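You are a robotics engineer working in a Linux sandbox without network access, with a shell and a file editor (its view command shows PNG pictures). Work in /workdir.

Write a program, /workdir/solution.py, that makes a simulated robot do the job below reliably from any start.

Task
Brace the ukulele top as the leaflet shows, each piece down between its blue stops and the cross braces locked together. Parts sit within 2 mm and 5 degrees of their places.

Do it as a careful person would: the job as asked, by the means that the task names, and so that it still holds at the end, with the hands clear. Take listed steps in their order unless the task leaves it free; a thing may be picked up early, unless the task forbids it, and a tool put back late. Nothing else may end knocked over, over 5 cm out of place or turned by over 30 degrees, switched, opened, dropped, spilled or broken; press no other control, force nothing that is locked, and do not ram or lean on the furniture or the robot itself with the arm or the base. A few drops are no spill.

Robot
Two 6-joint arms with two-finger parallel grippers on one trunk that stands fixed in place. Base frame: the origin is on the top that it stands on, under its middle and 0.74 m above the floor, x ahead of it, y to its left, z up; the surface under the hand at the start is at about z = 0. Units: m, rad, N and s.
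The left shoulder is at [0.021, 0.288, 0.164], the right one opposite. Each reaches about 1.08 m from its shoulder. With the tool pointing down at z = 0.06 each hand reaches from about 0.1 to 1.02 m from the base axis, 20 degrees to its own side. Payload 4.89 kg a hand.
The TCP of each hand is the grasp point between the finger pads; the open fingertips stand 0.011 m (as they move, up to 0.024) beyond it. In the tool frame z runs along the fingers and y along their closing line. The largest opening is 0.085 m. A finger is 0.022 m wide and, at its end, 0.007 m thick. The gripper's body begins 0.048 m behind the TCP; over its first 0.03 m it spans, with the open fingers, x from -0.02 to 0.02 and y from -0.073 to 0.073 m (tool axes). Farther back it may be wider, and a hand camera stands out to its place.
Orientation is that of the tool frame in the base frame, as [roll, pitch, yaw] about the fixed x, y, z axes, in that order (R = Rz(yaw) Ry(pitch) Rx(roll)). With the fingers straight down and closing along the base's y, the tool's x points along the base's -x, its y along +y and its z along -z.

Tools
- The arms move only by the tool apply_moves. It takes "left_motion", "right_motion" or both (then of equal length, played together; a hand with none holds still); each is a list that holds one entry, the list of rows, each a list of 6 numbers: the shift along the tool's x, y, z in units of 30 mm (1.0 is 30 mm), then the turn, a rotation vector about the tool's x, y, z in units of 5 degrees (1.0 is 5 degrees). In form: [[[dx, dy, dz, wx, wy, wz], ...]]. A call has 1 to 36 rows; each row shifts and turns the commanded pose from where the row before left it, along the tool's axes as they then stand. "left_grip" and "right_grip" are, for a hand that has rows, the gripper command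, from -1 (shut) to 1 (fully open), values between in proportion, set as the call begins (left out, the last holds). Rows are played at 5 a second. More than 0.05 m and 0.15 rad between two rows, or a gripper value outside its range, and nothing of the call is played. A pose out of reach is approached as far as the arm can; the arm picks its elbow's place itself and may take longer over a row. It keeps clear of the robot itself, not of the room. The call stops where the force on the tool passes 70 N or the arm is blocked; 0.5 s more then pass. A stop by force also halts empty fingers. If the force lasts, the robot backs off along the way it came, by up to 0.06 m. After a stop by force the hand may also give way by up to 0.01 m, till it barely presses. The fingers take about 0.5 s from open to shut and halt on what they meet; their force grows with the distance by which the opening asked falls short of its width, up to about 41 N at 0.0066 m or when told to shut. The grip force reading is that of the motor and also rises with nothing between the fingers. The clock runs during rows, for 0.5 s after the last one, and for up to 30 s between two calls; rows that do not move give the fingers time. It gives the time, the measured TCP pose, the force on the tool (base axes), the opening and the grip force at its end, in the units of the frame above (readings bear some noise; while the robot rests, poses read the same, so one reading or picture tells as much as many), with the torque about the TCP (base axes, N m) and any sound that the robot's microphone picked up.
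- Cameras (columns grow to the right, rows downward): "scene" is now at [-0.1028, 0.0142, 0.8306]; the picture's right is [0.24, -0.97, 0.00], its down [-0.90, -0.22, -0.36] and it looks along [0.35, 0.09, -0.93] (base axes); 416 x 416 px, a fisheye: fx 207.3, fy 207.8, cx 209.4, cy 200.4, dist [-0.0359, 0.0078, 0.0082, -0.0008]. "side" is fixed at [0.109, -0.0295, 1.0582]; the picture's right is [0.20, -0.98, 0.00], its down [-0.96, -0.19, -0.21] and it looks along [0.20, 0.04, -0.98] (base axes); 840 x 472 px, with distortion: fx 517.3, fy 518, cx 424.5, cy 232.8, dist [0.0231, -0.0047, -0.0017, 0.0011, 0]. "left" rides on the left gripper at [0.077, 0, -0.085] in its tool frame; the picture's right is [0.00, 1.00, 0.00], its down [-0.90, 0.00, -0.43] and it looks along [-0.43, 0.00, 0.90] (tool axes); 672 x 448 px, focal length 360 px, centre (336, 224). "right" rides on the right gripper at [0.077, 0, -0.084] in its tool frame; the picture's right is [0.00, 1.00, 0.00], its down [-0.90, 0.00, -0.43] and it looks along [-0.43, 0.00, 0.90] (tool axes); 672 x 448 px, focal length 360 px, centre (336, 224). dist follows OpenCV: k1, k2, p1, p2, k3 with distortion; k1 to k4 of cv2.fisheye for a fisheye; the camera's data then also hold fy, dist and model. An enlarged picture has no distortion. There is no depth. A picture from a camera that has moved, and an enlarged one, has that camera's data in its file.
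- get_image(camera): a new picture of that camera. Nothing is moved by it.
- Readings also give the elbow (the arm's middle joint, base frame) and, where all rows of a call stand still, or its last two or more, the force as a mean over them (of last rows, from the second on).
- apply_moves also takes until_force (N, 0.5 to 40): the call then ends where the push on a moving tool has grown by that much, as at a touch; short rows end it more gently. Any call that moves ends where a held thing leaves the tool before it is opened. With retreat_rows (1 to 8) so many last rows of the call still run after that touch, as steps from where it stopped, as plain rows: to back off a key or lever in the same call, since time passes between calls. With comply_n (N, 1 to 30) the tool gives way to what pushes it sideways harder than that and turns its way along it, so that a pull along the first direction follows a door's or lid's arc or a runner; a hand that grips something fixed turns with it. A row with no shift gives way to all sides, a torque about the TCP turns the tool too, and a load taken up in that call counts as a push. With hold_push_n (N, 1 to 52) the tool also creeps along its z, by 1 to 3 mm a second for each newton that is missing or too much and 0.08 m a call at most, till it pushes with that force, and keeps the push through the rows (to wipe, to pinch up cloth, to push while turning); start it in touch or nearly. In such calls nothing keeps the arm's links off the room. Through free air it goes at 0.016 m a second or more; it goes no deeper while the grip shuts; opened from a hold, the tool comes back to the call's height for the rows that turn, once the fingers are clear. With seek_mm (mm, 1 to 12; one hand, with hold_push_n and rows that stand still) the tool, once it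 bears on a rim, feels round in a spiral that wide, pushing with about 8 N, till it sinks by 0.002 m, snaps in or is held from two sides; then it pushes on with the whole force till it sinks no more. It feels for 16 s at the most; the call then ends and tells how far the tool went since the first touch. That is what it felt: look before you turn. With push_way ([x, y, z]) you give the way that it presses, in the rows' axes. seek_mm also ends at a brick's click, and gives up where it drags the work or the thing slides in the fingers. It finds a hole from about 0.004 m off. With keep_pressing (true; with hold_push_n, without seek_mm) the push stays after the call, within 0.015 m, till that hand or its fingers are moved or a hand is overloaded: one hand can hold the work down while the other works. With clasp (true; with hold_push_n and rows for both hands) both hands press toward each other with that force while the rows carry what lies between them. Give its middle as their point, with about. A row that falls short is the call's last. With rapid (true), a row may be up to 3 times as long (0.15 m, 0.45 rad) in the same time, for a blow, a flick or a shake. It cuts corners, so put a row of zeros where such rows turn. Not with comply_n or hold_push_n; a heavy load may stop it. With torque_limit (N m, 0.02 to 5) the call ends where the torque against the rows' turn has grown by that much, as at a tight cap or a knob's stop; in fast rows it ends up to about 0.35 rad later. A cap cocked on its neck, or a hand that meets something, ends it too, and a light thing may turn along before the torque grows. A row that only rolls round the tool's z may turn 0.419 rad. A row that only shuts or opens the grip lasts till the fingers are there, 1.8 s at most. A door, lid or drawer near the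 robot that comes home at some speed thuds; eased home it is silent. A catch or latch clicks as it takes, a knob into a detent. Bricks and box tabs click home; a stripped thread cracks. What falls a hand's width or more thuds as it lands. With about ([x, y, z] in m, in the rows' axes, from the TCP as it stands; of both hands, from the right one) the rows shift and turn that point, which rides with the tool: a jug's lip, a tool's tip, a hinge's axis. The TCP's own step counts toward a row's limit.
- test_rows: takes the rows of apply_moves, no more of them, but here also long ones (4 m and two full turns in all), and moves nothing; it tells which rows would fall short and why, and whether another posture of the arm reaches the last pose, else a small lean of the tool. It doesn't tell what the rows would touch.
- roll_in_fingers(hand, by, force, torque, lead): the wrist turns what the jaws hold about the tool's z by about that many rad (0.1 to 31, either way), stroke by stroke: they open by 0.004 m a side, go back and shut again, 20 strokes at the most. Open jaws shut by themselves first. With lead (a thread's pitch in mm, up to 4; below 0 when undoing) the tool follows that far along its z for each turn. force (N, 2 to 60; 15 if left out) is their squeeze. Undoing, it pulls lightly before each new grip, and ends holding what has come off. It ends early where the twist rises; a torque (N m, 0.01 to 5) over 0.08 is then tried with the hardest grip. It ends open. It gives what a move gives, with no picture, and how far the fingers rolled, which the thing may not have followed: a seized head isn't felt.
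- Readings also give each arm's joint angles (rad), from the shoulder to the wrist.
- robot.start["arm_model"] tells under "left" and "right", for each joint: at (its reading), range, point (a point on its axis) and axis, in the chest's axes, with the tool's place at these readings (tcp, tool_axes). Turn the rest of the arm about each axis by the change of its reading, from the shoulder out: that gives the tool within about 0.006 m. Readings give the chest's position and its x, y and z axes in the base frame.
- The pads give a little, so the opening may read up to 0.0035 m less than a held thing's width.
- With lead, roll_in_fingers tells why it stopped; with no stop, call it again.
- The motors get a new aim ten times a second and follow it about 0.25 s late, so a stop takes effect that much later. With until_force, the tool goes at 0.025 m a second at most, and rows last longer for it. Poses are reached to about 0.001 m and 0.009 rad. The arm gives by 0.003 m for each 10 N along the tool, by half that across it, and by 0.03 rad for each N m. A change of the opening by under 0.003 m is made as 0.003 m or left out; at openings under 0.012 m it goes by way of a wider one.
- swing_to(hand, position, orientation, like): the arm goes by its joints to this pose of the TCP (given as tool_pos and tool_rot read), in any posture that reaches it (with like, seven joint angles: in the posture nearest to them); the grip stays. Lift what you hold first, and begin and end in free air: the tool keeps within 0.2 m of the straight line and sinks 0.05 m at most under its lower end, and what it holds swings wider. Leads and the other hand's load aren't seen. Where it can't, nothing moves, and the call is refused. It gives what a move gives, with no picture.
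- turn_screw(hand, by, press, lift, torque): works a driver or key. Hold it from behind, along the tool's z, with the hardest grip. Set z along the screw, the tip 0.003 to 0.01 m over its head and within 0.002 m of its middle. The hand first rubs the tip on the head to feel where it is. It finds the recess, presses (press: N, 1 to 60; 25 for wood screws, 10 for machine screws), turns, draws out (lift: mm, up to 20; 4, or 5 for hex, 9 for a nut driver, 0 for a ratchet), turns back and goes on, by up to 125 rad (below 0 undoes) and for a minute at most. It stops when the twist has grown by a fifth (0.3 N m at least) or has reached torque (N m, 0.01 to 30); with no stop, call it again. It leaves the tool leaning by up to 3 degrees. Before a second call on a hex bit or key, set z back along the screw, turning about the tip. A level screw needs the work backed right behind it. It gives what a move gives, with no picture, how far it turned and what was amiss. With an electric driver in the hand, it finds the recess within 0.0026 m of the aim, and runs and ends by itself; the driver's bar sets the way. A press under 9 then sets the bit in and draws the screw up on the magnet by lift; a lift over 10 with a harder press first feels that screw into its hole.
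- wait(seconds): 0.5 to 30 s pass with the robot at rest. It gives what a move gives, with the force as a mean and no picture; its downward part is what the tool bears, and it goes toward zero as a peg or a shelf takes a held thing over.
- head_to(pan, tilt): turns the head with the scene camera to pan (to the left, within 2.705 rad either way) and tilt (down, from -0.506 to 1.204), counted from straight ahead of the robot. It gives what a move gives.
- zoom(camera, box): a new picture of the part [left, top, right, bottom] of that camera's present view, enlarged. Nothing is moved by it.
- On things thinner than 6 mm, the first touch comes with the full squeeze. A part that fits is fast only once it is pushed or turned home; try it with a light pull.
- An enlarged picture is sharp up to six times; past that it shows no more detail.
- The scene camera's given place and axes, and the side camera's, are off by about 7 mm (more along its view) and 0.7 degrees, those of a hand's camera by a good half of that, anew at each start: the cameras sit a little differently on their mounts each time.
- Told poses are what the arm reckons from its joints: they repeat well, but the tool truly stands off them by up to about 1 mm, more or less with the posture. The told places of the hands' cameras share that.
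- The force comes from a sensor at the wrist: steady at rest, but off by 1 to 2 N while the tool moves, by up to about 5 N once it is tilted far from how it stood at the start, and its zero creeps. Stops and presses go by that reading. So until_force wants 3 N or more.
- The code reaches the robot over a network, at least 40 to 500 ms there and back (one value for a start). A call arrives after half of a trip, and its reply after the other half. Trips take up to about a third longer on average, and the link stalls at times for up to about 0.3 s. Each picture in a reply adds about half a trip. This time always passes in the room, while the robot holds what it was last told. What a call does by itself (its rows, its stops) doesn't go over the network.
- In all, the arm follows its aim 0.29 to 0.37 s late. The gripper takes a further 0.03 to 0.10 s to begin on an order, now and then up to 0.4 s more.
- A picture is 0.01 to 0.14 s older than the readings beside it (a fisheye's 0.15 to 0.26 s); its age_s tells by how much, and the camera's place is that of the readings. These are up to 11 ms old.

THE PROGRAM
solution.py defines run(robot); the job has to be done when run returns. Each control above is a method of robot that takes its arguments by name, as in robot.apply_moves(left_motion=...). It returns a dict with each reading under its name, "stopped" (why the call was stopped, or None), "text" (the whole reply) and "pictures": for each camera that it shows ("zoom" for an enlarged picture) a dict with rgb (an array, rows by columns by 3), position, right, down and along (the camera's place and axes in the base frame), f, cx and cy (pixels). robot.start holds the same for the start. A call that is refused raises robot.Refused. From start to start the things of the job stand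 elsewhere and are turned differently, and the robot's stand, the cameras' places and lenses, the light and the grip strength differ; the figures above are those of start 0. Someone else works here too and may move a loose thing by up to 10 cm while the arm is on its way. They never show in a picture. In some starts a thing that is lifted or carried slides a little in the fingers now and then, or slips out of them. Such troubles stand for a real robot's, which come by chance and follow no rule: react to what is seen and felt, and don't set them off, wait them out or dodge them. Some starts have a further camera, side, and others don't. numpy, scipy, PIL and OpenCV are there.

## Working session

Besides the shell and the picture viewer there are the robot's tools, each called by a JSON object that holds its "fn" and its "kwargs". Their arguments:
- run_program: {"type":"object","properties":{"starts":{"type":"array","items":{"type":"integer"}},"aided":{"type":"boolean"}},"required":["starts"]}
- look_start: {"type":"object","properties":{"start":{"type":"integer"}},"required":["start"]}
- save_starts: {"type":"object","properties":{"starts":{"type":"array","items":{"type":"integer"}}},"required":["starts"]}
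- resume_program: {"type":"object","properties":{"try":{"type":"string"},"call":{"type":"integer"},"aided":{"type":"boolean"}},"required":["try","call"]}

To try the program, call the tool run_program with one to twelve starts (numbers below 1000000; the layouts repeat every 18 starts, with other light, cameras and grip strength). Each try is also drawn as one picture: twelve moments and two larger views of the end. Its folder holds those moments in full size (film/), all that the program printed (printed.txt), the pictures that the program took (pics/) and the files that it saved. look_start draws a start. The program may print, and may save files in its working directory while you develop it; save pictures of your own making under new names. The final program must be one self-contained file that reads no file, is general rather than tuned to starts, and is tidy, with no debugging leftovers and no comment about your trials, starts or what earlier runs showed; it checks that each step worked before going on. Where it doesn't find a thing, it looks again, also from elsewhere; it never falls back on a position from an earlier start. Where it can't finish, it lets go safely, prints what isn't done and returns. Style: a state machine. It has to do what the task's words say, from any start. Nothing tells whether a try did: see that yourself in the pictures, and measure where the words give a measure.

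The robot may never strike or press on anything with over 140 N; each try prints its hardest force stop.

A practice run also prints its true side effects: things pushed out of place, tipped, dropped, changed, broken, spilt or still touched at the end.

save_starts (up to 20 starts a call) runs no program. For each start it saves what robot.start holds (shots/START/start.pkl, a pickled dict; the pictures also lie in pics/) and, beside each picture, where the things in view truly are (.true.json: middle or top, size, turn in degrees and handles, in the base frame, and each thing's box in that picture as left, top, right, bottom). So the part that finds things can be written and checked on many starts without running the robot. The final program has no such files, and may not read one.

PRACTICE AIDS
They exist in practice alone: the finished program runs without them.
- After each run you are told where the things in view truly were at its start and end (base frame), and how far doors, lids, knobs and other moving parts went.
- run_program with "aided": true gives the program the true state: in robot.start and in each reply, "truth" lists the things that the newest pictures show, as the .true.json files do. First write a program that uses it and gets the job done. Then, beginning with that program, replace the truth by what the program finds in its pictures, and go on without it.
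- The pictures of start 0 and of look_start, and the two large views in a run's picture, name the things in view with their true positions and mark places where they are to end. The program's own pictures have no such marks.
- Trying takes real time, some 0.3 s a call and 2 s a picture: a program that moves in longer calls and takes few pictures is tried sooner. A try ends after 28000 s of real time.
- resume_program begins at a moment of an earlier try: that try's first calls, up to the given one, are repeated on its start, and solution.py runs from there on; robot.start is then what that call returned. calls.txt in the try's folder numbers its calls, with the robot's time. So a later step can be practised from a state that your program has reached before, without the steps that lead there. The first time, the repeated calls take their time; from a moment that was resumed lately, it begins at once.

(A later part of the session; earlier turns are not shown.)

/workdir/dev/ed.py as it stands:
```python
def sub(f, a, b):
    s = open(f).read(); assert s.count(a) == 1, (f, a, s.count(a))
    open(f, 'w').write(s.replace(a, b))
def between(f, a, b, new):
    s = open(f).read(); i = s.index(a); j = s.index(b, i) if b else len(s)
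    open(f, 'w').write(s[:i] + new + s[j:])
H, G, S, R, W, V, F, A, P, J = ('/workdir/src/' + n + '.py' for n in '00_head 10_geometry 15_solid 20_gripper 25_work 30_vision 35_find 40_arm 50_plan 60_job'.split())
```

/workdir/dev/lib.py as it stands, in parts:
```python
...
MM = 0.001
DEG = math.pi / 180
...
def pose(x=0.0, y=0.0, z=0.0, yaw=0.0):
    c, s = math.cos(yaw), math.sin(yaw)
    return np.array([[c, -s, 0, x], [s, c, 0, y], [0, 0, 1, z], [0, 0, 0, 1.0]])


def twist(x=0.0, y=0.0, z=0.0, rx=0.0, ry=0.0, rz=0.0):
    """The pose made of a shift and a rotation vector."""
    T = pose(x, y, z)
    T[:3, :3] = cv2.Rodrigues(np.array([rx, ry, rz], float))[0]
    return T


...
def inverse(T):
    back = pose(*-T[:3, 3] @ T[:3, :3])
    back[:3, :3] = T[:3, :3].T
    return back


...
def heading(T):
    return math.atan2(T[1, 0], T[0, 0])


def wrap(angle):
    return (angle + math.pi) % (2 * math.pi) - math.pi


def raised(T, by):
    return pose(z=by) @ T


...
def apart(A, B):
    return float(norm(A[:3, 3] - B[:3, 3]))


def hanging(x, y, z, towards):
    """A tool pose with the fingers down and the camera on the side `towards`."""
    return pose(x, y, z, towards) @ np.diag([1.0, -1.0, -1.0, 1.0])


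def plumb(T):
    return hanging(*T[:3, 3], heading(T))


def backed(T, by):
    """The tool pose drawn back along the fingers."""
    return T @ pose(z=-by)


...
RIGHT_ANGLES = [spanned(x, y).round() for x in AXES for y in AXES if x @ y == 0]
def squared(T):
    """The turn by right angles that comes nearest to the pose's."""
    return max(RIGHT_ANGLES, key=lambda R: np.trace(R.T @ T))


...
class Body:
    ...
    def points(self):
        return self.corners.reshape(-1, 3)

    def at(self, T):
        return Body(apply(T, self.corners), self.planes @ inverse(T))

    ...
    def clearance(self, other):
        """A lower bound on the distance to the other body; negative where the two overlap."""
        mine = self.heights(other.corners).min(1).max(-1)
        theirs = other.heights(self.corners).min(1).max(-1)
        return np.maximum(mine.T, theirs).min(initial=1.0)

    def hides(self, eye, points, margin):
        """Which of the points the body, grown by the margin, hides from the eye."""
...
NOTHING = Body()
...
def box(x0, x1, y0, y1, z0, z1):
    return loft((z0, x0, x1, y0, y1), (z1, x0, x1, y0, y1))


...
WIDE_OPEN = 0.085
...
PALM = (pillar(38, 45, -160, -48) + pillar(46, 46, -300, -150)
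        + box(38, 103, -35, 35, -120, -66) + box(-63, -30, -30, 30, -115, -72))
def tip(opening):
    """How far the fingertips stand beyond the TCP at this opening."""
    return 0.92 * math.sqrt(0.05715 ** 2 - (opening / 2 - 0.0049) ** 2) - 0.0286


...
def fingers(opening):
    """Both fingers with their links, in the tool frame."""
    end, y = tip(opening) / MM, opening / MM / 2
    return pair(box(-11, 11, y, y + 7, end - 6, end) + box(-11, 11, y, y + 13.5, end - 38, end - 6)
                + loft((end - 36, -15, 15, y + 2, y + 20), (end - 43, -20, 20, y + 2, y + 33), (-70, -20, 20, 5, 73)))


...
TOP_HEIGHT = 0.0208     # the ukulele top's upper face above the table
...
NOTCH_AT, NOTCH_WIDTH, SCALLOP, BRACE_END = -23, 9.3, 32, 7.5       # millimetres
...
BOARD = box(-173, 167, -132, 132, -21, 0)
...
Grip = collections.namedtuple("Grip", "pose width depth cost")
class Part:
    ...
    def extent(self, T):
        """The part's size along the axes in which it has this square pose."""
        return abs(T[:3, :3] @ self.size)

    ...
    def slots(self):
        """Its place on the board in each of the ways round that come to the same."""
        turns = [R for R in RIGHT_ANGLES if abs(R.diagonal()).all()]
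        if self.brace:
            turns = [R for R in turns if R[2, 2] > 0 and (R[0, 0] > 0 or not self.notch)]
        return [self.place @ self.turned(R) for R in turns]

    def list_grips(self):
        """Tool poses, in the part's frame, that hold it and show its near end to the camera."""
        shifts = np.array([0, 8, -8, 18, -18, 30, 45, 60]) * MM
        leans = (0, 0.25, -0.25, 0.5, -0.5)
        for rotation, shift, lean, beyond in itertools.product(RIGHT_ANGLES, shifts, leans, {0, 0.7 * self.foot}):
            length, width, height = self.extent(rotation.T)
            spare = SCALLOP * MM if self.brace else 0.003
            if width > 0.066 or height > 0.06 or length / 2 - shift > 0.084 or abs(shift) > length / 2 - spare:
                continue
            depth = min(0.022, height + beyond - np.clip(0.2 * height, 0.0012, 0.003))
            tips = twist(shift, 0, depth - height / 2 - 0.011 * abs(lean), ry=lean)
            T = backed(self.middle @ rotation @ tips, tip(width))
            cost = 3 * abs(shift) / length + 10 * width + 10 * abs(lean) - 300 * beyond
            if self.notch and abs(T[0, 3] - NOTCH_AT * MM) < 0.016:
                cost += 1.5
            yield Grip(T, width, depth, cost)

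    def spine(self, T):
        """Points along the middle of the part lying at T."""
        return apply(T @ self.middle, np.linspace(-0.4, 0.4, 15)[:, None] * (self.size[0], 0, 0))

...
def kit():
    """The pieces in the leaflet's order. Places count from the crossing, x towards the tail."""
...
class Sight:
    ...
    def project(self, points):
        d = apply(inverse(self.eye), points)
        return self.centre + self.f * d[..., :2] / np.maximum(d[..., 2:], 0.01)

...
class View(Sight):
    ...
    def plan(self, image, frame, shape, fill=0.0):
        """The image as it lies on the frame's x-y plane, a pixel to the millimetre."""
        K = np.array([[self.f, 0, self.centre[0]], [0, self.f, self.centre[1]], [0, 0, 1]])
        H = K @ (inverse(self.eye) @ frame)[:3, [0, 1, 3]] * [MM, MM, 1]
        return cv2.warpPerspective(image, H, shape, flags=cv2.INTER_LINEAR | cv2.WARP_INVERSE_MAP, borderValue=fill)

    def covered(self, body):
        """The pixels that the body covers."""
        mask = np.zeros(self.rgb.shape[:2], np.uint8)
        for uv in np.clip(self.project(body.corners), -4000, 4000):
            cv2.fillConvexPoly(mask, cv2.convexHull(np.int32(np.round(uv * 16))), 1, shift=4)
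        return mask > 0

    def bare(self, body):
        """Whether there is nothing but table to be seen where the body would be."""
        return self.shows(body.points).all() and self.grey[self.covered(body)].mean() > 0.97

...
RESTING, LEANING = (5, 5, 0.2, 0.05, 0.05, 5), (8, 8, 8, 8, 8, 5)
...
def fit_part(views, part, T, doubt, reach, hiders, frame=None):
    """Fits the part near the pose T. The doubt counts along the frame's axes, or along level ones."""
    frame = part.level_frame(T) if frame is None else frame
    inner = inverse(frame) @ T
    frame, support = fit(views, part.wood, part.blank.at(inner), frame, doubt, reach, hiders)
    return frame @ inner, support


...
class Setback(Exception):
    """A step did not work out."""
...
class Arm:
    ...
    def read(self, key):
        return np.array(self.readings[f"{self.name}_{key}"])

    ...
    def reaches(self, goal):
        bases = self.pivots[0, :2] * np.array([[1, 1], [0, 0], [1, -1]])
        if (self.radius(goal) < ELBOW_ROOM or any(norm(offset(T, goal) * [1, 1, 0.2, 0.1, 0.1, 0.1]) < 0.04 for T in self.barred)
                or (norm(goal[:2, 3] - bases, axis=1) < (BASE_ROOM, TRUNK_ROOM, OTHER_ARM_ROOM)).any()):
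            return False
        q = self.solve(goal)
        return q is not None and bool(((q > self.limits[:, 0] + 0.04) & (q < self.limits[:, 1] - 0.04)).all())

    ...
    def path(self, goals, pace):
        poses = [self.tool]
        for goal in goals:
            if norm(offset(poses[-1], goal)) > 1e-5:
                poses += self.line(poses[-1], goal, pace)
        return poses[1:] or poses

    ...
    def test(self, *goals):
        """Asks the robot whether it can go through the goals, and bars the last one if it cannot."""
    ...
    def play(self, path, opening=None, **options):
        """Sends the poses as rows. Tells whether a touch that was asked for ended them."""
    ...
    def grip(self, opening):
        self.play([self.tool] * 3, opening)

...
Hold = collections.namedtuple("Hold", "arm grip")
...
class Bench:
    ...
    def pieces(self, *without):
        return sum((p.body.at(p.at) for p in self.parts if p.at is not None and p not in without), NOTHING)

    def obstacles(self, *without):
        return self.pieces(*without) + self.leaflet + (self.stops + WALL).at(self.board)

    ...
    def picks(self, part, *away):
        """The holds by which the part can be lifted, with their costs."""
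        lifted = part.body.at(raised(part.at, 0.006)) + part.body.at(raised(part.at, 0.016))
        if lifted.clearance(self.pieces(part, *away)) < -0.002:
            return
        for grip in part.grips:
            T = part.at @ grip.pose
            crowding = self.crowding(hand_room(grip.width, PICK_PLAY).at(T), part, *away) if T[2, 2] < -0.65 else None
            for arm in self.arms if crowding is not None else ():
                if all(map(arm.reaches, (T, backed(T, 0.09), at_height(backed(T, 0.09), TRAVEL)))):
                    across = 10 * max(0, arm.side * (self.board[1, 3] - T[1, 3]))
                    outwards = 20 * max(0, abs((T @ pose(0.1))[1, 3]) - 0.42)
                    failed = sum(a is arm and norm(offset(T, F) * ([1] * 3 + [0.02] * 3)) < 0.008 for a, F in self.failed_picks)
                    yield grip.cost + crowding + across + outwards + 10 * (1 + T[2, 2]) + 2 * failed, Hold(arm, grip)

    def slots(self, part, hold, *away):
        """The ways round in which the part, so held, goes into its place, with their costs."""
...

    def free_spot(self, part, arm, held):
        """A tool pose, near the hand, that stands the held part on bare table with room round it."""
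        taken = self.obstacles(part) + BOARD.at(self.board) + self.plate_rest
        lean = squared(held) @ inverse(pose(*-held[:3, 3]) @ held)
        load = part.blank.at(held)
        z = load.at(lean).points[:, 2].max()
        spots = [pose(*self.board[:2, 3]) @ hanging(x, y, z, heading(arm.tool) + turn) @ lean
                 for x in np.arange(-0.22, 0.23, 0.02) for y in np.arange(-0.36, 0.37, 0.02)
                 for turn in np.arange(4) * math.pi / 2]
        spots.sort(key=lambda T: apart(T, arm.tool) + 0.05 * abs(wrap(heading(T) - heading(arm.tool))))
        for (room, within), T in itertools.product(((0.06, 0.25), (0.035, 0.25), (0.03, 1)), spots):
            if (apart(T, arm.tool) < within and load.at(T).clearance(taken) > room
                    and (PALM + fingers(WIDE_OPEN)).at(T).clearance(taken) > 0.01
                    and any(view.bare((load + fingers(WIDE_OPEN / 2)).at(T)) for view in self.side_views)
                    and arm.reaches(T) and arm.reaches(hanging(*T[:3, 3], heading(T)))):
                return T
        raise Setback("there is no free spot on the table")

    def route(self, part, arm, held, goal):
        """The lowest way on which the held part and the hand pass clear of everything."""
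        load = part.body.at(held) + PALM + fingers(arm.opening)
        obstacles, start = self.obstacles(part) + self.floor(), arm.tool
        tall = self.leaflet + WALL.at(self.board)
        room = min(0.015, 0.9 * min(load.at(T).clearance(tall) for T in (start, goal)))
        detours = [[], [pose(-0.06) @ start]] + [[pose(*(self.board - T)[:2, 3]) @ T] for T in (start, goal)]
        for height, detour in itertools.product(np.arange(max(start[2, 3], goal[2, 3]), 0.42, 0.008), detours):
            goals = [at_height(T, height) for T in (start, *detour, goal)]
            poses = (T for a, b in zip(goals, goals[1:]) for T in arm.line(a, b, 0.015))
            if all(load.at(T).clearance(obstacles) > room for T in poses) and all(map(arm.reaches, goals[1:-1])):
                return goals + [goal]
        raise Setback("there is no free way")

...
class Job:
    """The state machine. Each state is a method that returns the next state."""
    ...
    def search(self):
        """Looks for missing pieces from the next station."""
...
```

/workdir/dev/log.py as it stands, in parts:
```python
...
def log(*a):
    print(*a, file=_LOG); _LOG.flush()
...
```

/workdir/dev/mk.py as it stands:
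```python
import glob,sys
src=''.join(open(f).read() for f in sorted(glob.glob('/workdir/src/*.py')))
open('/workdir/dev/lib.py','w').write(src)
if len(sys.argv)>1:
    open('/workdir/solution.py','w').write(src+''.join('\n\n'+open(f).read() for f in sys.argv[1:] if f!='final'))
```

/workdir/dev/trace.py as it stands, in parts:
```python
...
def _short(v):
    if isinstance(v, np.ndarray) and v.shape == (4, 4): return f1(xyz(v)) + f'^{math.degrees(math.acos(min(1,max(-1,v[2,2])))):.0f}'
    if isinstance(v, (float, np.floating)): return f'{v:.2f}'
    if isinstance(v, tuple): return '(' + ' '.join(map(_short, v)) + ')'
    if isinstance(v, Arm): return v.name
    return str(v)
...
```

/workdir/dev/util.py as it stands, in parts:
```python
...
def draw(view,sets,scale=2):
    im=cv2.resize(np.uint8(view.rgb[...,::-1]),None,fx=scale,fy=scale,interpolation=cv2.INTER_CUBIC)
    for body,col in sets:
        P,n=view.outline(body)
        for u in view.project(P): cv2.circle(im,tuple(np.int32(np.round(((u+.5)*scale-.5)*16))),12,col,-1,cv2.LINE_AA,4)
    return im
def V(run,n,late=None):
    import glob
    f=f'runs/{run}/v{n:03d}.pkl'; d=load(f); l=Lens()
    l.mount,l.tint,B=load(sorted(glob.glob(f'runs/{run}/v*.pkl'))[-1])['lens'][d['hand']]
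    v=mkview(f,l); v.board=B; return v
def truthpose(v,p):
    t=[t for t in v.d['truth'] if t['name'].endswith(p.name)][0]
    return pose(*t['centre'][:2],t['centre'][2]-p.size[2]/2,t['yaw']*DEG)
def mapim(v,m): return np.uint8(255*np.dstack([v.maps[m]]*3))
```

View /workdir/view/a.png

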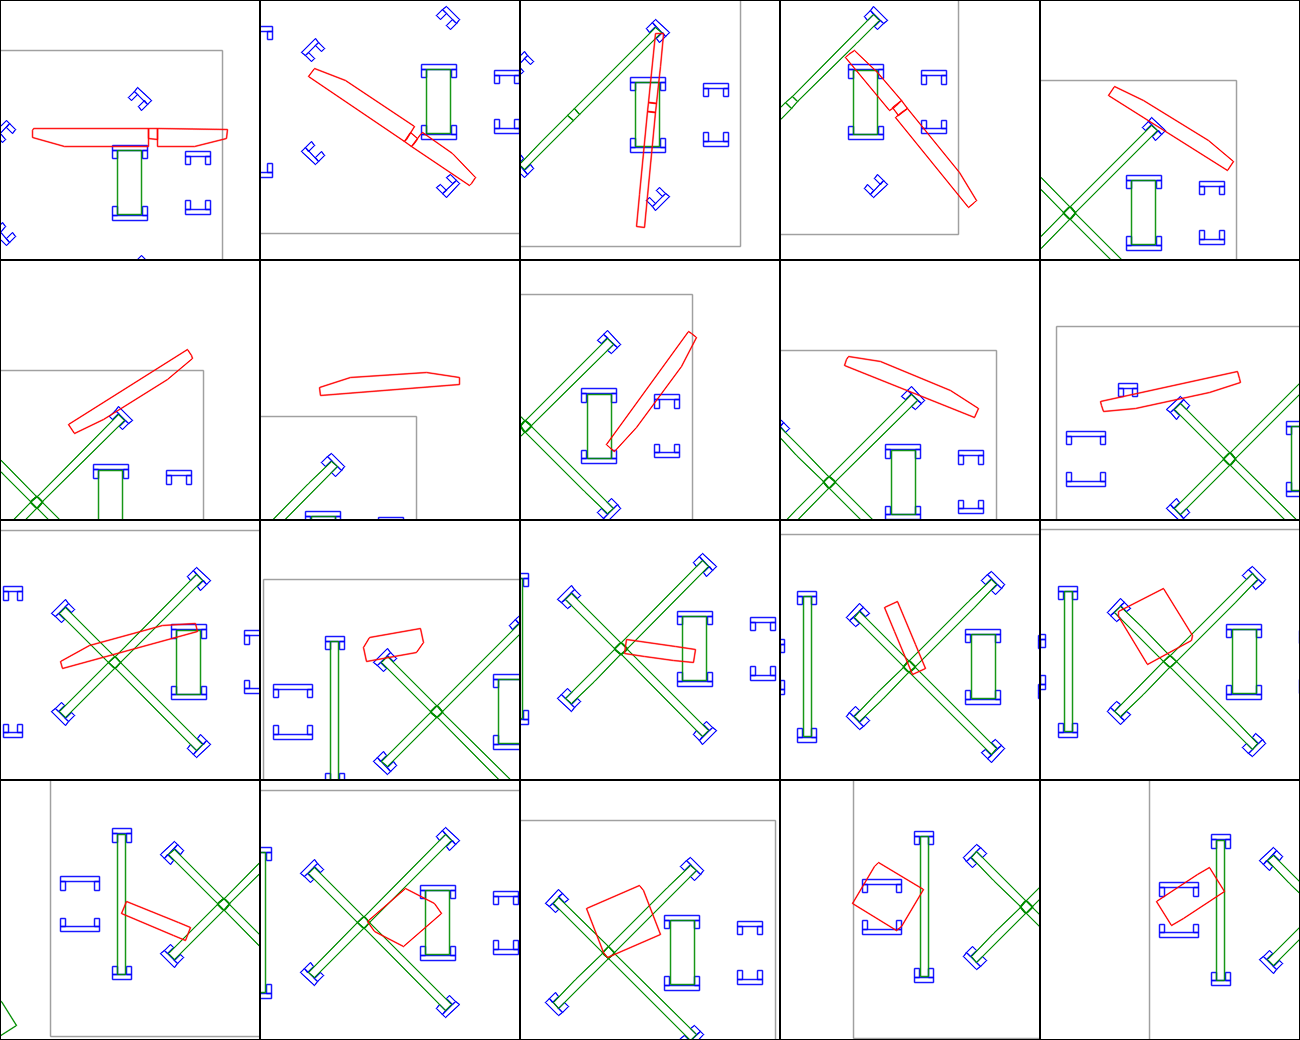

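```bash
cd /workdir && cat > /tmp/e.py <<'E'
import sys; sys.path.insert(0,'dev')
from ed import *
between(W,'    def list_grips(self):','    def spine(self, T):','''    def list_grips(self):
        """Tool poses, in the part's frame, that hold it and show its near end to the camera."""
        shifts = np.array([0, 8, -8, 18, -18, 30, 45, 60]) * MM
        for rotation, shift, lean in itertools.product(RIGHT_ANGLES, shifts, (0, 0.25, -0.25, 0.5, -0.5)):
            length, width, height = self.extent(rotation.T)
            spare = SCALLOP * MM if self.brace else 0.003
            if width > 0.066 or height > 0.06 or length / 2 - shift > 0.084 or abs(shift) > length / 2 - spare:
                continue
            full = min(0.022, height - np.clip(0.2 * height, 0.0012, 0.003))
            for depth in {full, full + 0.7 * self.foot, full if lean or self.foot else 0.55 * full}:
                tips = twist(shift, 0, depth - height / 2 - 0.011 * abs(lean), ry=lean)
                T = backed(self.middle @ rotation @ tips, tip(width))
                cost = 3 * abs(shift) / length + 10 * width + 10 * abs(lean) + 8 * max(0, 1 - depth / full)
                cost += 2 * (depth < 0.004) + 1.5 * bool(self.notch and abs(T[0, 3] - NOTCH_AT * MM) < 0.016)
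                yield Grip(T, width, depth, cost)

''')
sub(P,'''        lifted = part.body.at(raised(part.at, 0.006)) + part.body.at(raised(part.at, 0.016))
        if lifted.clearance(self.pieces(part, *away)) < -0.002:
            return
''','''        if self.pieces(part, *away).hides(raised(part.at, 10)[:3, 3], part.spine(raised(part.at, 0.004)), 0.002).any():
            return
''')
between(P,'    def free_spot(self','    def route(self','''    def free_spot(self, part, arm, held):
        """A tool pose that stands the held part on bare table, with room to take it up again."""
        taken = self.obstacles(part) + BOARD.at(self.board) + self.plate_rest
        lean = squared(held) @ inverse(pose(*-held[:3, 3]) @ held)
        load = part.blank.at(held)
        z = load.at(lean).points[:, 2].max()
        holds = (Hold(*hold) for hold in itertools.product(self.arms, part.grips))
        finals = [hold for hold in holds if (lean @ held @ hold.grip.pose)[2, 2] > 0.99 and any(self.slots(part, hold))]
        spots = [pose(*self.board[:2, 3]) @ hanging(x, y, z, heading(arm.tool) + turn) @ lean
                 for x in np.arange(-0.22, 0.23, 0.02) for y in np.arange(-0.36, 0.37, 0.02)
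                 for turn in np.arange(4) * math.pi / 2 + 0.4 * part.tries]
        spots.sort(key=lambda T: apart(T, arm.tool) + 0.05 * abs(wrap(heading(T) - heading(arm.tool))))
        for (room, within), T in itertools.product(((0.06, 0.25), (0.035, 0.25), (0.03, 1)), spots):
            if (apart(T, arm.tool) < within and load.at(T).clearance(taken) > room
                    and (PALM + fingers(WIDE_OPEN)).at(T).clearance(taken) > 0.01
                    and any(view.bare((load + fingers(WIDE_OPEN / 2)).at(T)) for view in self.side_views)
                    and arm.reaches(T) and arm.reaches(plumb(T))
                    and (not finals or any(hold.arm.reaches(T @ held @ hold.grip.pose) for hold in finals))):
                return T
        raise Setback("there is no free spot on the table")

''')
E
python3 /tmp/e.py; python3 dev/mk.py dev/log.py dev/trace.py; python3 dev/mc.py 100;  python3 dev/mc2.py
```

```text
bridge plate [((0, True), 100)] [array([64., 24.,  5.])] 61
lower cross brace [((0, True), 15), ((1, True), 33), ((2, True), 26), ((3, True), 26)] [array([194.,   8.,  16.]), array([194.,  16.,   8.]), array([194.,   8.,  16.]), array([194.,  16.,   8.])] 41
upper cross brace [((0, True), 31), ((1, True), 19), ((2, True), 25), ((3, True), 25)] [array([194.,   8.,  16.]), array([194.,  16.,   8.]), array([194.,   8.,  16.]), array([194.,  16.,   8.])] 46
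straight brace [((0, True), 23), ((1, False), 1), ((1, True), 19), ((2, True), 26), ((3, False), 1), ((3, True), 30)] [array([140.,   8.,  15.]), array([140.,  15.,   8.]), array([140.,   8.,  15.]), array([140.,  15.,   8.])] 44
end block [((0, True), 32), ((1, True), 37), ((2, True), 31)] [array([52., 14., 58.]), array([58., 52., 14.]), array([58., 14., 52.])] 94
neck block [((0, True), 41), ((1, True), 31), ((2, True), 28)] [array([44., 28., 52.]), array([52., 44., 28.]), array([52., 28., 44.])] 112
straight brace [ 526.71 -124.62    4.    -85.72] 0 66.5 [   6.48    4.48 1000.  ]
straight brace [460.29  35.35  31.53  68.12] 27 5.9 [   1.04   -0.96 1000.  ]
```

```bash
cd /workdir && cat > dev/drop.py <<'E'
import random as _rnd
_carry = Job.carry; _dropped = set(); _R = []
def _carry2(self, goal):
    if not _R: _R.append(_rnd.Random(int(self.arms[0].home[0,3]*1e4) + int(self.arms[1].first_picture['rgb'].sum() % 100000)))
    if self.part.name in _dropped or self.plan.slot is None or self.plan.meeting is not None or _R[0].random() < 0.15: return _carry(self, goal)
    _dropped.add(self.part.name); arm = self.arm
    goals = self.bench.route(self.part, arm, self.held, goal); arm.test(*goals)
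    path = arm.path(goals, 0.02); k = int(_R[0].uniform(0.4, 0.95) * len(path))
    arm.play(path[:k]); log('!! FORCED DROP', self.part.name, _short(arm.tool))
    arm.play((path[k:] + [path[-1]] * 4)[:4], arm.opening + 0.005); arm.grip(0.0)
    raise Setback('forced drop')
Job.carry = _carry2
E
python3 dev/mk.py dev/log.py dev/trace.py dev/drop.py
```

```text
(no output)
```

{"fn": "run_program", "kwargs": {"starts": [15,16,1,3], "aided": true}}

```text
start 15: the program ran to its end; ended at 540 s after 237 calls; force stops 0; side effects: none; picture: runs/023_start15/film.png
truly, at the start (base frame, m): lower cross brace middle [0.147, -0.142, 0.008], turned 4.0 degrees; upper cross brace middle [0.281, -0.188, 0.008], turned 6.0 degrees; straight brace middle [0.455, -0.223, 0.008], turned -65.0 degrees; bridge plate middle [0.214, 0.324, 0.012], turned -111.0 degrees; ukulele neck block middle [0.499, 0.348, 0.026], turned 171.0 degrees; ukulele end block middle [0.411, 0.323, 0.029], turned -115.0 degrees; leaflet middle [0.633, 0.01, 0.133], turned -86.0 degrees; wing nut middle [0.368, -0.34, 0.009], turned -54.0 degrees; drilled fretboard middle [0.478, -0.57, 0.015], turned -90.0 degrees; bridge plate rest middle [0.214, 0.324, 0.005], turned -111.0 degrees; wing nut middle [0.318, -0.34, 0.009], turned -66.0 degrees; fretboard rest middle [0.453, -0.57, 0.006], turned -90.0 degrees
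truly, at the end (base frame, m): lower cross brace middle [0.27, -0.019, 0.028], turned -42.0 degrees; upper cross brace middle [0.281, -0.188, 0.008], turned 6.0 degrees; straight brace middle [0.455, -0.223, 0.008], turned -65.0 degrees; bridge plate middle [0.318, -0.008, 0.023], turned 180.0 degrees; ukulele neck block middle [0.499, 0.348, 0.026], turned 171.0 degrees; ukulele end block middle [0.411, 0.323, 0.029], turned -115.0 degrees; drilled fretboard middle [0.478, -0.57, 0.015], turned -90.0 degrees; truss rod middle [0.415, -0.57, 0.017], turned -90.0 degrees; fretboard rest middle [0.453, -0.57, 0.006], turned -90.0 degrees; leaflet middle [0.397, 0.77, 0.133], turned -90.0 degrees; wing nut middle [0.368, -0.34, 0.009], turned -54.0 degrees; leaflet middle [0.642, -0.73, 0.133], turned -90.0 degrees; wing nut middle [0.318, -0.34, 0.009], turned -66.0 degrees; wing nut middle [0.268, -0.34, 0.009], turned -78.0 degrees; scrap tray middle [0.203, 0.52, 0.015], turned -90.0 degrees
bridge plate, pick: the fingers did not shut on it
lower cross brace, study: its notch is not plain to see
lower cross brace, seat: forced drop
lower cross brace, pick: it is not where it was seen
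lower cross brace, pick: it is not where it was seen
lower cross brace, study: its notch is not plain to see
lower cross brace, pick: it is not where it was seen
lower cross brace, pick: it is not where it was seen
lower cross brace, pick: it is not where it was seen
lower cross brace, pick: it is not where it was seen
Not in place: lower cross brace, upper cross brace, straight brace, end block, neck block

start 16: the program ran to its end; ended at 492 s after 237 calls; force stops 0; side effects: none; picture: runs/023_start16/film.png
truly, at the start (base frame, m): lower cross brace middle [0.283, -0.15, 0.008], turned 3.0 degrees; upper cross brace middle [0.264, -0.211, 0.008], turned 15.0 degrees; straight brace middle [0.489, -0.245, 0.008], turned 85.0 degrees; bridge plate middle [0.375, 0.332, 0.012], turned -68.0 degrees; ukulele neck block middle [0.295, 0.295, 0.026], turned 119.0 degrees; ukulele end block middle [0.497, 0.33, 0.029], turned -107.0 degrees; leaflet middle [0.666, 0.023, 0.133], turned -93.0 degrees; wing nut middle [0.418, -0.34, 0.009], turned -54.0 degrees; wing nut middle [0.368, -0.34, 0.009], turned -66.0 degrees; wing nut middle [0.318, -0.34, 0.009], turned -78.0 degrees; bridge plate rest middle [0.375, 0.332, 0.005], turned -68.0 degrees; wing nut middle [0.268, -0.34, 0.009], turned -90.0 degrees
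truly, at the end (base frame, m): lower cross brace middle [0.3, -0.119, 0.008], turned -3.0 degrees; upper cross brace middle [0.264, -0.211, 0.008], turned 15.0 degrees; straight brace middle [0.489, -0.245, 0.008], turned 85.0 degrees; bridge plate middle [0.368, -0.008, 0.023], turned -180.0 degrees; ukulele neck block middle [0.295, 0.295, 0.026], turned 119.0 degrees; ukulele end block middle [0.497, 0.33, 0.029], turned -107.0 degrees; truss rod middle [0.465, -0.57, 0.017], turned -90.0 degrees; drilled fretboard middle [0.528, -0.57, 0.015], turned -90.0 degrees; fretboard rest middle [0.503, -0.57, 0.006], turned -90.0 degrees; leaflet middle [0.447, 0.77, 0.133], turned -90.0 degrees; wing nut middle [0.418, -0.34, 0.009], turned -54.0 degrees; wing nut middle [0.368, -0.34, 0.009], turned -66.0 degrees; bridge plate rest middle [0.375, 0.332, 0.005], turned -68.0 degrees; scrap tray middle [0.253, 0.52, 0.015], turned -90.0 degrees; wing nut middle [0.318, -0.34, 0.009], turned -78.0 degrees; wing nut middle [0.268, -0.34, 0.009], turned -90.0 degrees
bridge plate, seat: forced drop
bridge plate, pick: the fingers did not shut on it
lower cross brace, seat: forced drop
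lower cross brace, decide: there is no room to take hold of it
lower cross brace, decide: there is no room to take hold of it
lower cross brace, decide: there is no room to take hold of it
lower cross brace, decide: there is no room to take hold of it
lower cross brace, decide: there is no room to take hold of it
lower cross brace, decide: there is no room to take hold of it
lower cross brace, decide: there is no room to take hold of it
lower cross brace, decide: there is no room to take hold of it
lower cross brace, decide: there is no room to take hold of it
lower cross brace, decide: there is no room to take hold of it
lower cross brace, decide: there is no room to take hold of it
lower cross brace, decide: there is no room to take hold of it
lower cross brace, decide: there is no room to take hold of it
Not in place: lower cross brace, upper cross brace, straight brace, end block, neck block

start 1: the program ran to its end; ended at 362 s after 185 calls; force stops 2, the hardest at 70 N; side effects: none; picture: runs/023_start1/film.png
truly, at the start (base frame, m): lower cross brace middle [0.379, -0.112, 0.008], turned 5.0 degrees; upper cross brace middle [0.332, -0.168, 0.008], turned 10.0 degrees; straight brace middle [0.535, -0.162, 0.008], turned 98.0 degrees; bridge plate middle [0.353, 0.387, 0.012], turned -73.0 degrees; ukulele neck block middle [0.602, 0.281, 0.026], turned -23.0 degrees; ukulele end block middle [0.533, 0.339, 0.029], turned -110.0 degrees; leaflet middle [0.684, 0.02, 0.133], turned -86.0 degrees; wing nut middle [0.418, -0.29, 0.009], turned -54.0 degrees; wing nut middle [0.368, -0.29, 0.009], turned -66.0 degrees; bridge plate rest middle [0.353, 0.387, 0.005], turned -73.0 degrees; wing nut middle [0.318, -0.29,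 0.009], turned -78.0 degrees; wing nut middle [0.268, -0.29, 0.009], turned -90.0 degrees
truly, at the end (base frame, m): lower cross brace middle [0.379, -0.112, 0.008], turned 5.0 degrees; upper cross brace middle [0.332, -0.168, 0.008], turned 10.0 degrees; straight brace middle [0.535, -0.162, 0.008], turned 98.0 degrees; bridge plate middle [0.374, 0.103, 0.023], turned -162.0 degrees; ukulele neck block middle [0.602, 0.281, 0.026], turned -23.0 degrees; ukulele end block middle [0.533, 0.339, 0.029], turned -110.0 degrees; truss rod middle [0.465, -0.52, 0.017], turned -90.0 degrees; drilled fretboard middle [0.528, -0.52, 0.015], turned -90.0 degrees; fretboard rest middle [0.503, -0.52, 0.006], turned -90.0 degrees; bridge plate rest middle [0.353, 0.387, 0.005], turned -73.0 degrees; leaflet middle [0.692, -0.68, 0.133], turned -90.0 degrees; scrap tray middle [0.253, 0.57, 0.015], turned -90.0 degrees; wing nut middle [0.418, -0.29, 0.009], turned -54.0 degrees; wing nut middle [0.368, -0.29, 0.009], turned -66.0 degrees; leaflet middle [0.447, 0.82, 0.133], turned -90.0 degrees; wing nut middle [0.318, -0.29, 0.009], turned -78.0 degrees
bridge plate, seat: forced drop
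bridge plate, pick: stopped in row 1 (right hand): the force on the tool passed its limit at 70 N (the readings are from after the stop); the commanded pose is now the measured one
bridge plate, pick: stopped in row 1 (right hand): the force on the tool passed its limit at 70 N (the readings are from after the stop); the commanded pose is now the measured one
bridge plate, study: it is not where it was seen
bridge plate, pick: it is not where it was seen
bridge plate, study: it is not where it was seen
bridge plate, study: it is not where it was seen
bridge plate, study: it is not where it was seen
bridge plate, study: it is not where it was seen
bridge plate, study: it is not where it was seen
bridge plate, study: it is not where it was seen
Not in place: bridge plate, lower cross brace, upper cross brace, straight brace, end block, neck block

start 3: the program ran to its end; ended at 644 s after 341 calls; force stops 0; side effects: none; picture: runs/023_start3/film.png
truly, at the start (base frame, m): lower cross brace middle [0.39, -0.148, 0.008], turned -6.0 degrees; upper cross brace middle [0.334, -0.24, 0.008], turned -159.0 degrees; straight brace middle [0.485, -0.249, 0.008], turned -86.0 degrees; bridge plate middle [0.373, 0.319, 0.012], turned -78.0 degrees; ukulele neck block middle [0.304, 0.305, 0.026], turned -58.0 degrees; ukulele end block middle [0.458, 0.312, 0.029], turned -102.0 degrees; leaflet middle [0.665, 0.026, 0.133], turned -94.0 degrees; wing nut middle [0.418, -0.34, 0.009], turned -54.0 degrees; bridge plate rest middle [0.373, 0.319, 0.005], turned -78.0 degrees; wing nut middle [0.368, -0.34, 0.009], turned -66.0 degrees; wing nut middle [0.318, -0.34, 0.009], turned -78.0 degrees; drilled fretboard middle [0.528, -0.57,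 0.015], turned -90.0 degrees; wing nut middle [0.268, -0.34, 0.009], turned -90.0 degrees
truly, at the end (base frame, m): lower cross brace middle [0.382, -0.122, 0.004], turned -4.0 degrees; upper cross brace middle [0.334, -0.24, 0.008], turned -159.0 degrees; straight brace middle [0.485, -0.249, 0.008], turned -86.0 degrees; bridge plate middle [0.368, -0.008, 0.023], turned -180.0 degrees; ukulele neck block middle [0.25, 0.304, 0.026], turned -54.0 degrees; ukulele end block middle [0.548, 0.346, 0.029], turned -79.0 degrees; truss rod middle [0.465, -0.57, 0.017], turned -90.0 degrees; drilled fretboard middle [0.528, -0.57, 0.015], turned -90.0 degrees; fretboard rest middle [0.503, -0.57, 0.006], turned -90.0 degrees; wing nut middle [0.418, -0.34, 0.009], turned -54.0 degrees; leaflet middle [0.447, 0.77, 0.133], turned -90.0 degrees; wing nut middle [0.368, -0.34, 0.009], turned -66.0 degrees; scrap tray middle [0.253, 0.52, 0.015], turned -90.0 degrees; bridge plate rest middle [0.373, 0.319, 0.005], turned -78.0 degrees; wing nut middle [0.318, -0.34, 0.009], turned -78.0 degrees; wing nut middle [0.268, -0.34, 0.009], turned -90.0 degrees
neck block, pick: the fingers did not shut on it
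bridge plate, seat: forced drop
bridge plate, study: it is not where it was seen
bridge plate, study: it is not where it was seen
bridge plate, study: it is not where it was seen
bridge plate, study: it is not where it was seen
bridge plate, study: it is not where it was seen
lower cross brace, seat: forced drop
lower cross brace, decide: there is no room to take hold of it
lower cross brace, decide: there is no room to take hold of it
lower cross brace, decide: there is no room to take hold of it
lower cross brace, decide: there is no room to take hold of it
lower cross brace, decide: there is no room to take hold of it
lower cross brace, decide: there is no room to take hold of it
lower cross brace, decide: there is no room to take hold of it
lower cross brace, decide: there is no room to take hold of it
lower cross brace, decide: there is no room to take hold of it
lower cross brace, decide: there is no room to take hold of it
lower cross brace, decide: there is no room to take hold of it
lower cross brace, decide: there is no room to take hold of it
lower cross brace, decide: there is no room to take hold of it
Not in place: lower cross brace, upper cross brace, straight brace, end block, neck block
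```

```bash
cd /workdir && sed -n '/FORCED/,$p' runs/023_start1/log.txt | grep -v '== choose' | cut -c1-200 | head -64
```

```text
!! FORCED DROP bridge plate [363.4 98.8 69.7 -162.1]^180
  #46 t113 l [368.7 42.1 71.2 -179.5] e[-0.9 0.3 -0.3 0.0 -0.1 -0.2] F[0.4 0.3 0.6] M[-0.1 0.6 0.1] w28.8 g0 
  #47 t115 l [369.0 42.0 71.1 -179.5] e[-0.3 -0.1 0.1 -0.1 0.0 -0.0] F[0.1 0.2 0.4] M[-0.1 0.3 0.1] w0.0 g30 
!! SETBACK bridge plate seat forced drop
== recover bridge plate t115 call47 cpu18
  #48 t117 l [368.7 42.1 141.0 -179.5] e[0.2 0.2 0.1 0.0 0.0 0.0] F[-0.4 0.0 0.3] M[0.2 -0.5 -0.1] w0.0 g31 
== search bridge plate t117 call48 cpu18
  #50 t121 l [328.6 41.9 360.1 -179.9] e[0.1 -0.2 -0.1 -0.1 0.0 -0.1] F[0.7 0.3 0.3] M[-0.2 0.9 0.0] w0.0 g30 
  #51 pic v014 left | bridg ([0.364, 0.098, 0.023], -163.0, 0)
   sight bridge plate [363.5 97.8 20.8 17.5]^0
== study bridge plate t121 call51 cpu19
  #53 t124 l [314.3 -109.8 329.9 177.4] e[0.1 0.4 0.1 0.1 0.1 0.1] F[0.0 0.3 0.7] M[-0.3 0.3 0.1] w0.0 g31 
  #54 pic v015 left
  #56 t129 l [332.6 308.1 330.2 177.4] e[0.1 -1.3 -0.2 0.2 0.2 0.1] F[0.4 -0.7 0.8] M[1.2 0.6 0.0] w0.0 g31 
  #57 pic v016 left
   measure bridge plate ([364.7 98.4 19.6 18.0]^14 0.94)
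== decide bridge plate t129 call57 cpu19
   plan (5.14 right [0.0 4.4 21.1 90.0]^166 64.00 right [0.0 4.4 21.1 90.0]^166 None None)
== pick bridge plate t129 call57 cpu22
  #59 t135 l [449.7 501.1 361.1 -179.9] e[0.3 1.1 -1.1 -0.2 0.0 -0.1] F[-0.3 -0.2 0.3] M[0.3 -0.6 -0.1] w0.0 g31 
  #61 t141 r [367.5 98.2 132.7 107.7] e[-0.6 3.5 -1.5 -0.4 -0.0 0.2] F[0.0 0.6 -0.4] M[-0.9 0.1 0.2] w76.1 g0 
  #62 pic v017 right
    fit rosewood [-0.7 1.1 0.0 -0.0 -0.0 -1.1] 1.00
  #63 t143 r [363.2 98.1 74.3 106.8] e[-0.2 -0.3 0.7 0.2 -0.0 0.0] F[-0.1 0.5 -0.2] M[-0.7 0.0 0.1] w76.1 g0 
  #64 t146 r [363.9 98.6 42.0 106.8] e[0.3 0.2 -0.8 0.2 -0.0 0.0] F[-0.5 0.2 -1.0] M[-0.4 -0.7 0.1] w76.1 g0 
  #65 t147 r [363.6 98.8 49.1 106.9] e[0.2 -0.2 -7.1 0.6 0.2 -0.1] F[-0.3 0.3 -1.0] M[-0.5 -0.5 -0.1] w0.0 g30 row 1 (right hand): the force on the tool passed 
!! SETBACK bridge plate pick stopped in row 1 (right hand): the force on the tool passed its limit at 70 N (the reading
== recover bridge plate t147 call65 cpu22
  #66 t149 r [363.6 99.3 119.2 106.9] e[0.3 -0.2 -0.1 -0.2 -0.0 -0.1] F[-0.5 0.7 -1.3] M[-1.0 -0.7 -0.1] w0.0 g30 
== search bridge plate t149 call66 cpu22
  #68 t156 r [449.7 -500.3 359.0 -179.9] e[0.3 -0.3 1.0 0.0 0.1 -0.1] F[-0.8 1.0 -0.9] M[-1.4 -1.1 0.0] w0.0 g31 
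  #70 t160 l [323.1 99.4 360.0 -179.9] e[0.6 0.2 0.0 0.1 0.1 -0.1] F[-0.3 0.2 0.0] M[-0.1 -0.3 0.1] w0.0 g30 
  #71 pic v018 left | bridg ([0.371, 0.101, 0.023], -163.0, 0)
   sight bridge plate [370.4 101.0 20.8 17.6]^0
== study bridge plate t160 call71 cpu22
  #73 t164 l [451.2 500.1 361.2 -179.9] e[-1.2 0.1 -1.2 -0.0 0.0 -0.1] F[0.5 0.1 0.0] M[0.0 0.6 0.1] w0.0 g30 
  #75 t169 r [228.6 -58.9 330.0 -52.2] e[0.1 -0.1 0.0 -0.0 0.0 -0.2] F[-0.1 0.1 -0.8] M[-0.1 -0.3 -0.1] w0.0 g30 
  #76 pic v019 right
  #78 t174 r [562.0 197.3 332.2 -52.2] e[0.8 -0.5 -2.2 -0.0 0.0 -0.2] F[-0.6 0.4 -0.6] M[-0.8 -0.9 0.1] w0.0 g31 
  #79 pic v020 right
   measure bridge plate ([368.7 101.4 20.5 16.6]^15 0.71)
== decide bridge plate t174 call79 cpu23
   plan (5.14 right [0.0 -4.4 21.1 -90.0]^166 64.00 right [0.0 -4.4 21.1 -90.0]^166 None None)
== pick bridge plate t174 call79 cpu27
  #81 t182 r [367.6 104.6 131.3 -73.6] e[-1.4 -0.3 0.7 0.4 -0.1 0.2] F[-1.1 -0.1 -0.4] M[0.1 -1.7 0.1] w76.3 g0 
  #82 pic v021 right
    fit rosewood [1.3 -0.9 0.0 0.0 0.0 -0.5] 1.00
  #83 t184 r [369.7 102.6 75.4 -74.1] e[-0.3 -0.2 0.4 -0.1 -0.3 0.1] F[0.0 0.8 -0.3] M[-1.2 0.0 0.1] w76.3 g0 
  #84 t187 r [369.7 101.1 41.0 -74.1] e[0.9 0.4 0.0 0.1 0.4 0.1] F[-0.9 0.5 -0.5] M[-0.9 -1.4 0.1] w76.3 g0 
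  #85 t188 r [370.2 102.6 49.0 -73.9] e[-1.2 -0.9 -8.0 -0.8 -0.5 -0.2] F[-1.0 1.0 -1.3] M[-1.6 -1.6 0.0] w0.0 g30 row 1 (right hand): the force on the tool passed 
!! SETBACK bridge plate pick stopped in row 1 (right hand): the force on the tool passed its limit at 70 N (the reading
== recover bridge plate t188 call85 cpu27
  #86 t191 r [370.2 102.3 119.5 -73.9] e[0.8 0.6 -0.5 0.1 -0.0 -0.0] F[-0.3 0.2 -0.8] M[-0.3 -0.3 -0.1] w0.0 g31 
== search bridge plate t191 call86 cpu27
  #88 t197 r [449.0 -500.4 358.6 -180.0] e[1.0 -0.4 1.4 -0.3 -0.3 -0.0] F[-0.6 0.8 -0.5] M[-1.1 -0.8 0.0] w0.0 g31 
  #90 t201 l [329.9 100.7 360.1 -179.9] e[0.3 -0.3 -0.1 -0.1 0.0 -0.1] F[0.0 0.7 0.6] M[-0.7 0.3 -0.1] w0.0 g31 
  #91 pic v022 left | bridg ([0.374, 0.103, 0.023], -162.0, 0)
   sight bridge plate [373.1 102.7 20.8 18.2]^0
== study bridge plate t201 call91 cpu27
  #93 t206 l [450.9 499.8 359.1 -179.9] e[-0.9 -0.2 0.9 -0.0 0.0 -0.1] F[-0.1 0.1 0.6] M[0.1 -0.3 0.1] w0.0 g30 
  #95 t210 r [186.5 -0.5 329.5 -72.1] e[-0.3 -0.5 0.5 -0.1 0.1 0.3] F[-0.7 0.1 -0.4] M[-0.2 -1.1 0.1] w0.0 g31 
  #96 pic v023 right
  #98 t215 r [584.0 131.0 328.2 -71.6] e[-1.0 0.9 1.8 -0.2 0.1 -0.2] F[-0.8 0.6 -0.6] M[-1.1 -1.2 0.0] w0.0 g31 
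  #99 pic v024 right
```

```bash
cd /workdir && cat > dev/q17.py <<'E'
from util import *
p=kit()[0]; ims=[]
for run,ns in (('023_start1',(15,16,23,24)),('023_start3',None)):
    if ns is None: continue
    for n in ns:
        v=V(run,n); T=truthpose(V(run,14 if n<18 else 22),p); T[2,3]=TOP_HEIGHT
        T,s=fit_part([v],p,T,RESTING,0.004,NOTHING); print(n,s,v.f)
        u=v.project(T[:3,3]).astype(int); sl=np.s_[max(0,u[1]-110):max(0,u[1]-110)+220,max(0,u[0]-170):max(0,u[0]-170)+340]
        a=np.uint8(255*(v.rgb[...,::-1]/255)**.7); ims.append(np.vstack([a[sl],mapim(v,'rosewood')[sl],draw(v,[(p.blank.at(T),(0,255,0))],1)[sl]]))
cv2.imwrite('view/a.png',np.hstack(ims))
E
python3 dev/q17.py
```

```text
15 0.9411764705882353 1196.6
16 0.5 1202.6
23 0.875 1196.6
24 0.0 1193.7
```

View /workdir/view/a.png

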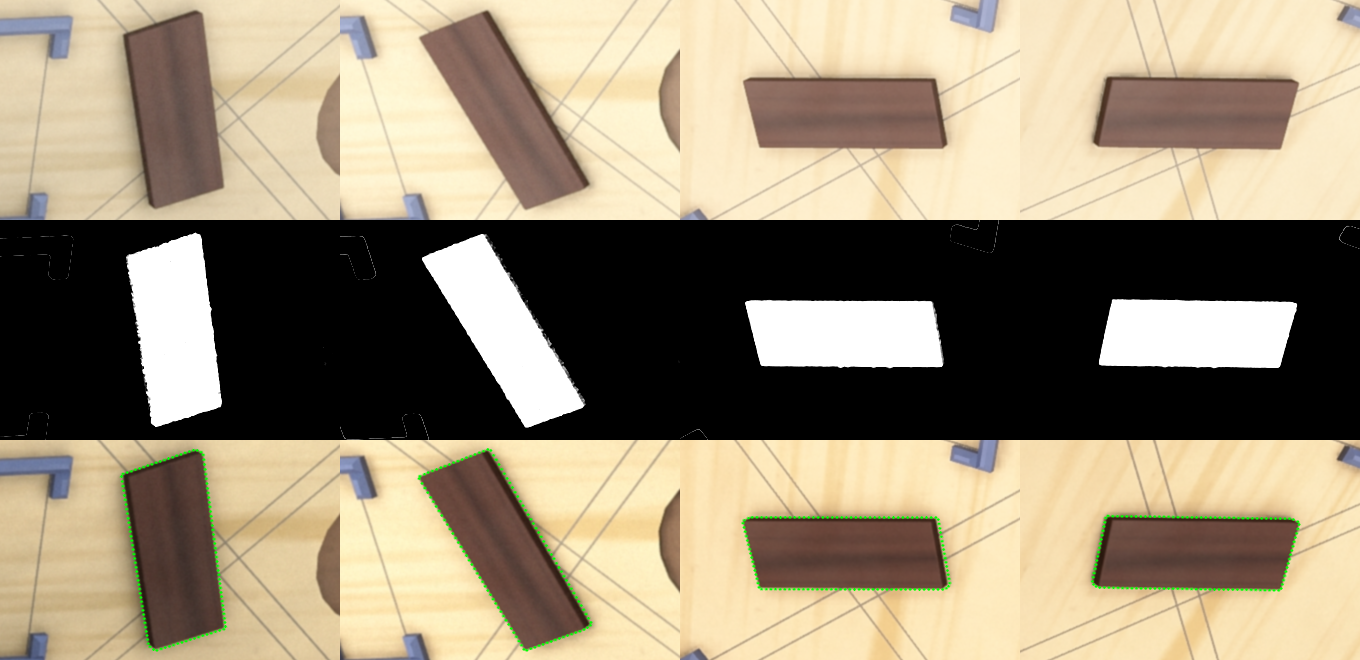

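```bash
cd /workdir && cat > dev/q18.py <<'E'
from util import *
import glob,re
K=kit()
def stats(v,mask):
    if mask.sum()<12: return '      -'
    log=np.log(v.rgb+6); t=(log[...,:2]-log[...,1:]-v.lens.tint)[mask]
    h=np.degrees(np.arctan2(t[:,1],t[:,0])); s=norm(t,axis=1); m=v.rgb.max(-1)[mask]
    return 'h%3.0f..%3.0f s%.2f..%.2f m%3.0f'%(*np.quantile(h,(.1,.9)),*np.quantile(s,(.1,.9)),np.median(m))
for run in sorted(glob.glob('runs/0[12][09]_start*')):
    run=run[5:]
    if not os.path.exists(f'runs/{run}/log.txt'): continue
    L=open(f'runs/{run}/log.txt').read().split('\n'); out=run[4:]
    for p in (K[0],K[4]):
        idx=[i for i,l in enumerate(L) if l.startswith('   measure '+p.name)]
        if not idx: continue
        i=idx[0]; n=int(re.search(r'v(\d+)',L[i-1]).group(1)); x=[float(a) for a in re.search(r'\[(.*?)\]',L[i]).group(1).split()]
        v=V(run,n); T=pose(x[0]*MM,x[1]*MM,p.foot,x[3]*DEG); T,s=fit_part([v],p,T,RESTING,0.004,NOTHING)
        l,w,h=p.size*500; topm=v.covered(box(-l,l,-w,w,2*h-.1,2*h).at(T)); al=v.covered(p.blank.at(T))
        er=lambda m:cv2.erode(np.uint8(m),np.ones((3,3)))>0
        out+=f' | tab {np.median(v.rgb.max(-1)):3.0f} top '+stats(v,er(er(topm)))+' side '+stats(v,er(al&~topm))
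    print(out)
E
python3 dev/q18.py
```

```text
start0
start0 | tab 181 top h  7.. 12 s0.28..0.36 m100 side h 14.. 28 s0.16..0.38 m 40 | tab 174 top h 27.. 30 s0.55..0.59 m194 side h 27.. 31 s0.56..0.63 m116
start2 | tab 174 top h 10.. 16 s0.30..0.38 m103 side h 14.. 37 s0.13..0.40 m 55 | tab 159 top h 29.. 32 s0.57..0.62 m190 side h 27.. 31 s0.56..0.63 m108
start4 | tab 200 top h 10.. 15 s0.30..0.37 m128 side h 12.. 33 s0.19..0.42 m 55
start5 | tab 186 top h  9.. 14 s0.29..0.36 m109 side h 19.. 37 s0.20..0.58 m 32 | tab 160 top h 28.. 30 s0.56..0.61 m181 side h 26.. 32 s0.53..0.64 m106
start6 | tab 186 top h  9.. 16 s0.30..0.38 m112 side h  8.. 33 s0.14..0.38 m 61 | tab 158 top h 27.. 31 s0.56..0.61 m180 side h 25.. 32 s0.53..0.64 m105
start7 | tab 202 top h  9.. 14 s0.29..0.36 m115 side h 14.. 31 s0.20..0.42 m 46 | tab 165 top h 27.. 30 s0.56..0.61 m168 side h 26.. 31 s0.54..0.64 m101
start10 | tab 143 top h  9.. 14 s0.30..0.37 m 87 side h 17.. 45 s0.14..0.53 m 40 | tab 141 top h 28.. 31 s0.56..0.61 m162 side h 27.. 33 s0.55..0.66 m 95
start11 | tab 167 top h  9.. 14 s0.30..0.37 m 97 side h 17.. 41 s0.16..0.51 m 35 | tab 141 top h 27.. 30 s0.56..0.61 m157 side h 26.. 32 s0.55..0.65 m 96
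start12 | tab 168 top h  8.. 14 s0.30..0.37 m103 side h 12.. 40 s0.21..0.47 m 40 | tab 138 top h 27.. 31 s0.57..0.63 m165 side h 25.. 32 s0.54..0.65 m 95
start13 | tab 163 top h  9.. 15 s0.30..0.37 m 97 side h  8.. 42 s0.10..0.45 m 48 | tab 133 top h 26.. 30 s0.57..0.62 m140 side h 26.. 33 s0.54..0.64 m 86
start14 | tab 154 top h  9.. 15 s0.30..0.38 m 92 side h  4.. 37 s0.14..0.44 m 48 | tab 141 top h 27.. 30 s0.57..0.61 m161 side h 26.. 33 s0.55..0.65 m 87
start15 | tab 113 top h  8.. 14 s0.28..0.35 m 44 side h 13.. 38 s0.17..0.43 m 28
start16 | tab 146 top h  7.. 14 s0.30..0.37 m 81 side h 16.. 39 s0.24..0.52 m 27
start17 | tab 180 top h  9.. 14 s0.29..0.36 m110 side h 13.. 39 s0.15..0.51 m 45 | tab 172 top h 28.. 31 s0.55..0.59 m194 side h 27.. 32 s0.55..0.63 m114
start8 | tab 182 top h 10.. 15 s0.29..0.36 m107 side h 15.. 40 s0.12..0.42 m 43 | tab 148 top h 28.. 32 s0.56..0.62 m171 side h 27.. 33 s0.55..0.65 m104
start9 | tab 156 top h  4.. 11 s0.27..0.34 m104 side h 19.. 41 s0.22..0.58 m 36 | tab 125 top h 26.. 29 s0.56..0.61 m151 side h 23.. 32 s0.52..0.64 m105
```

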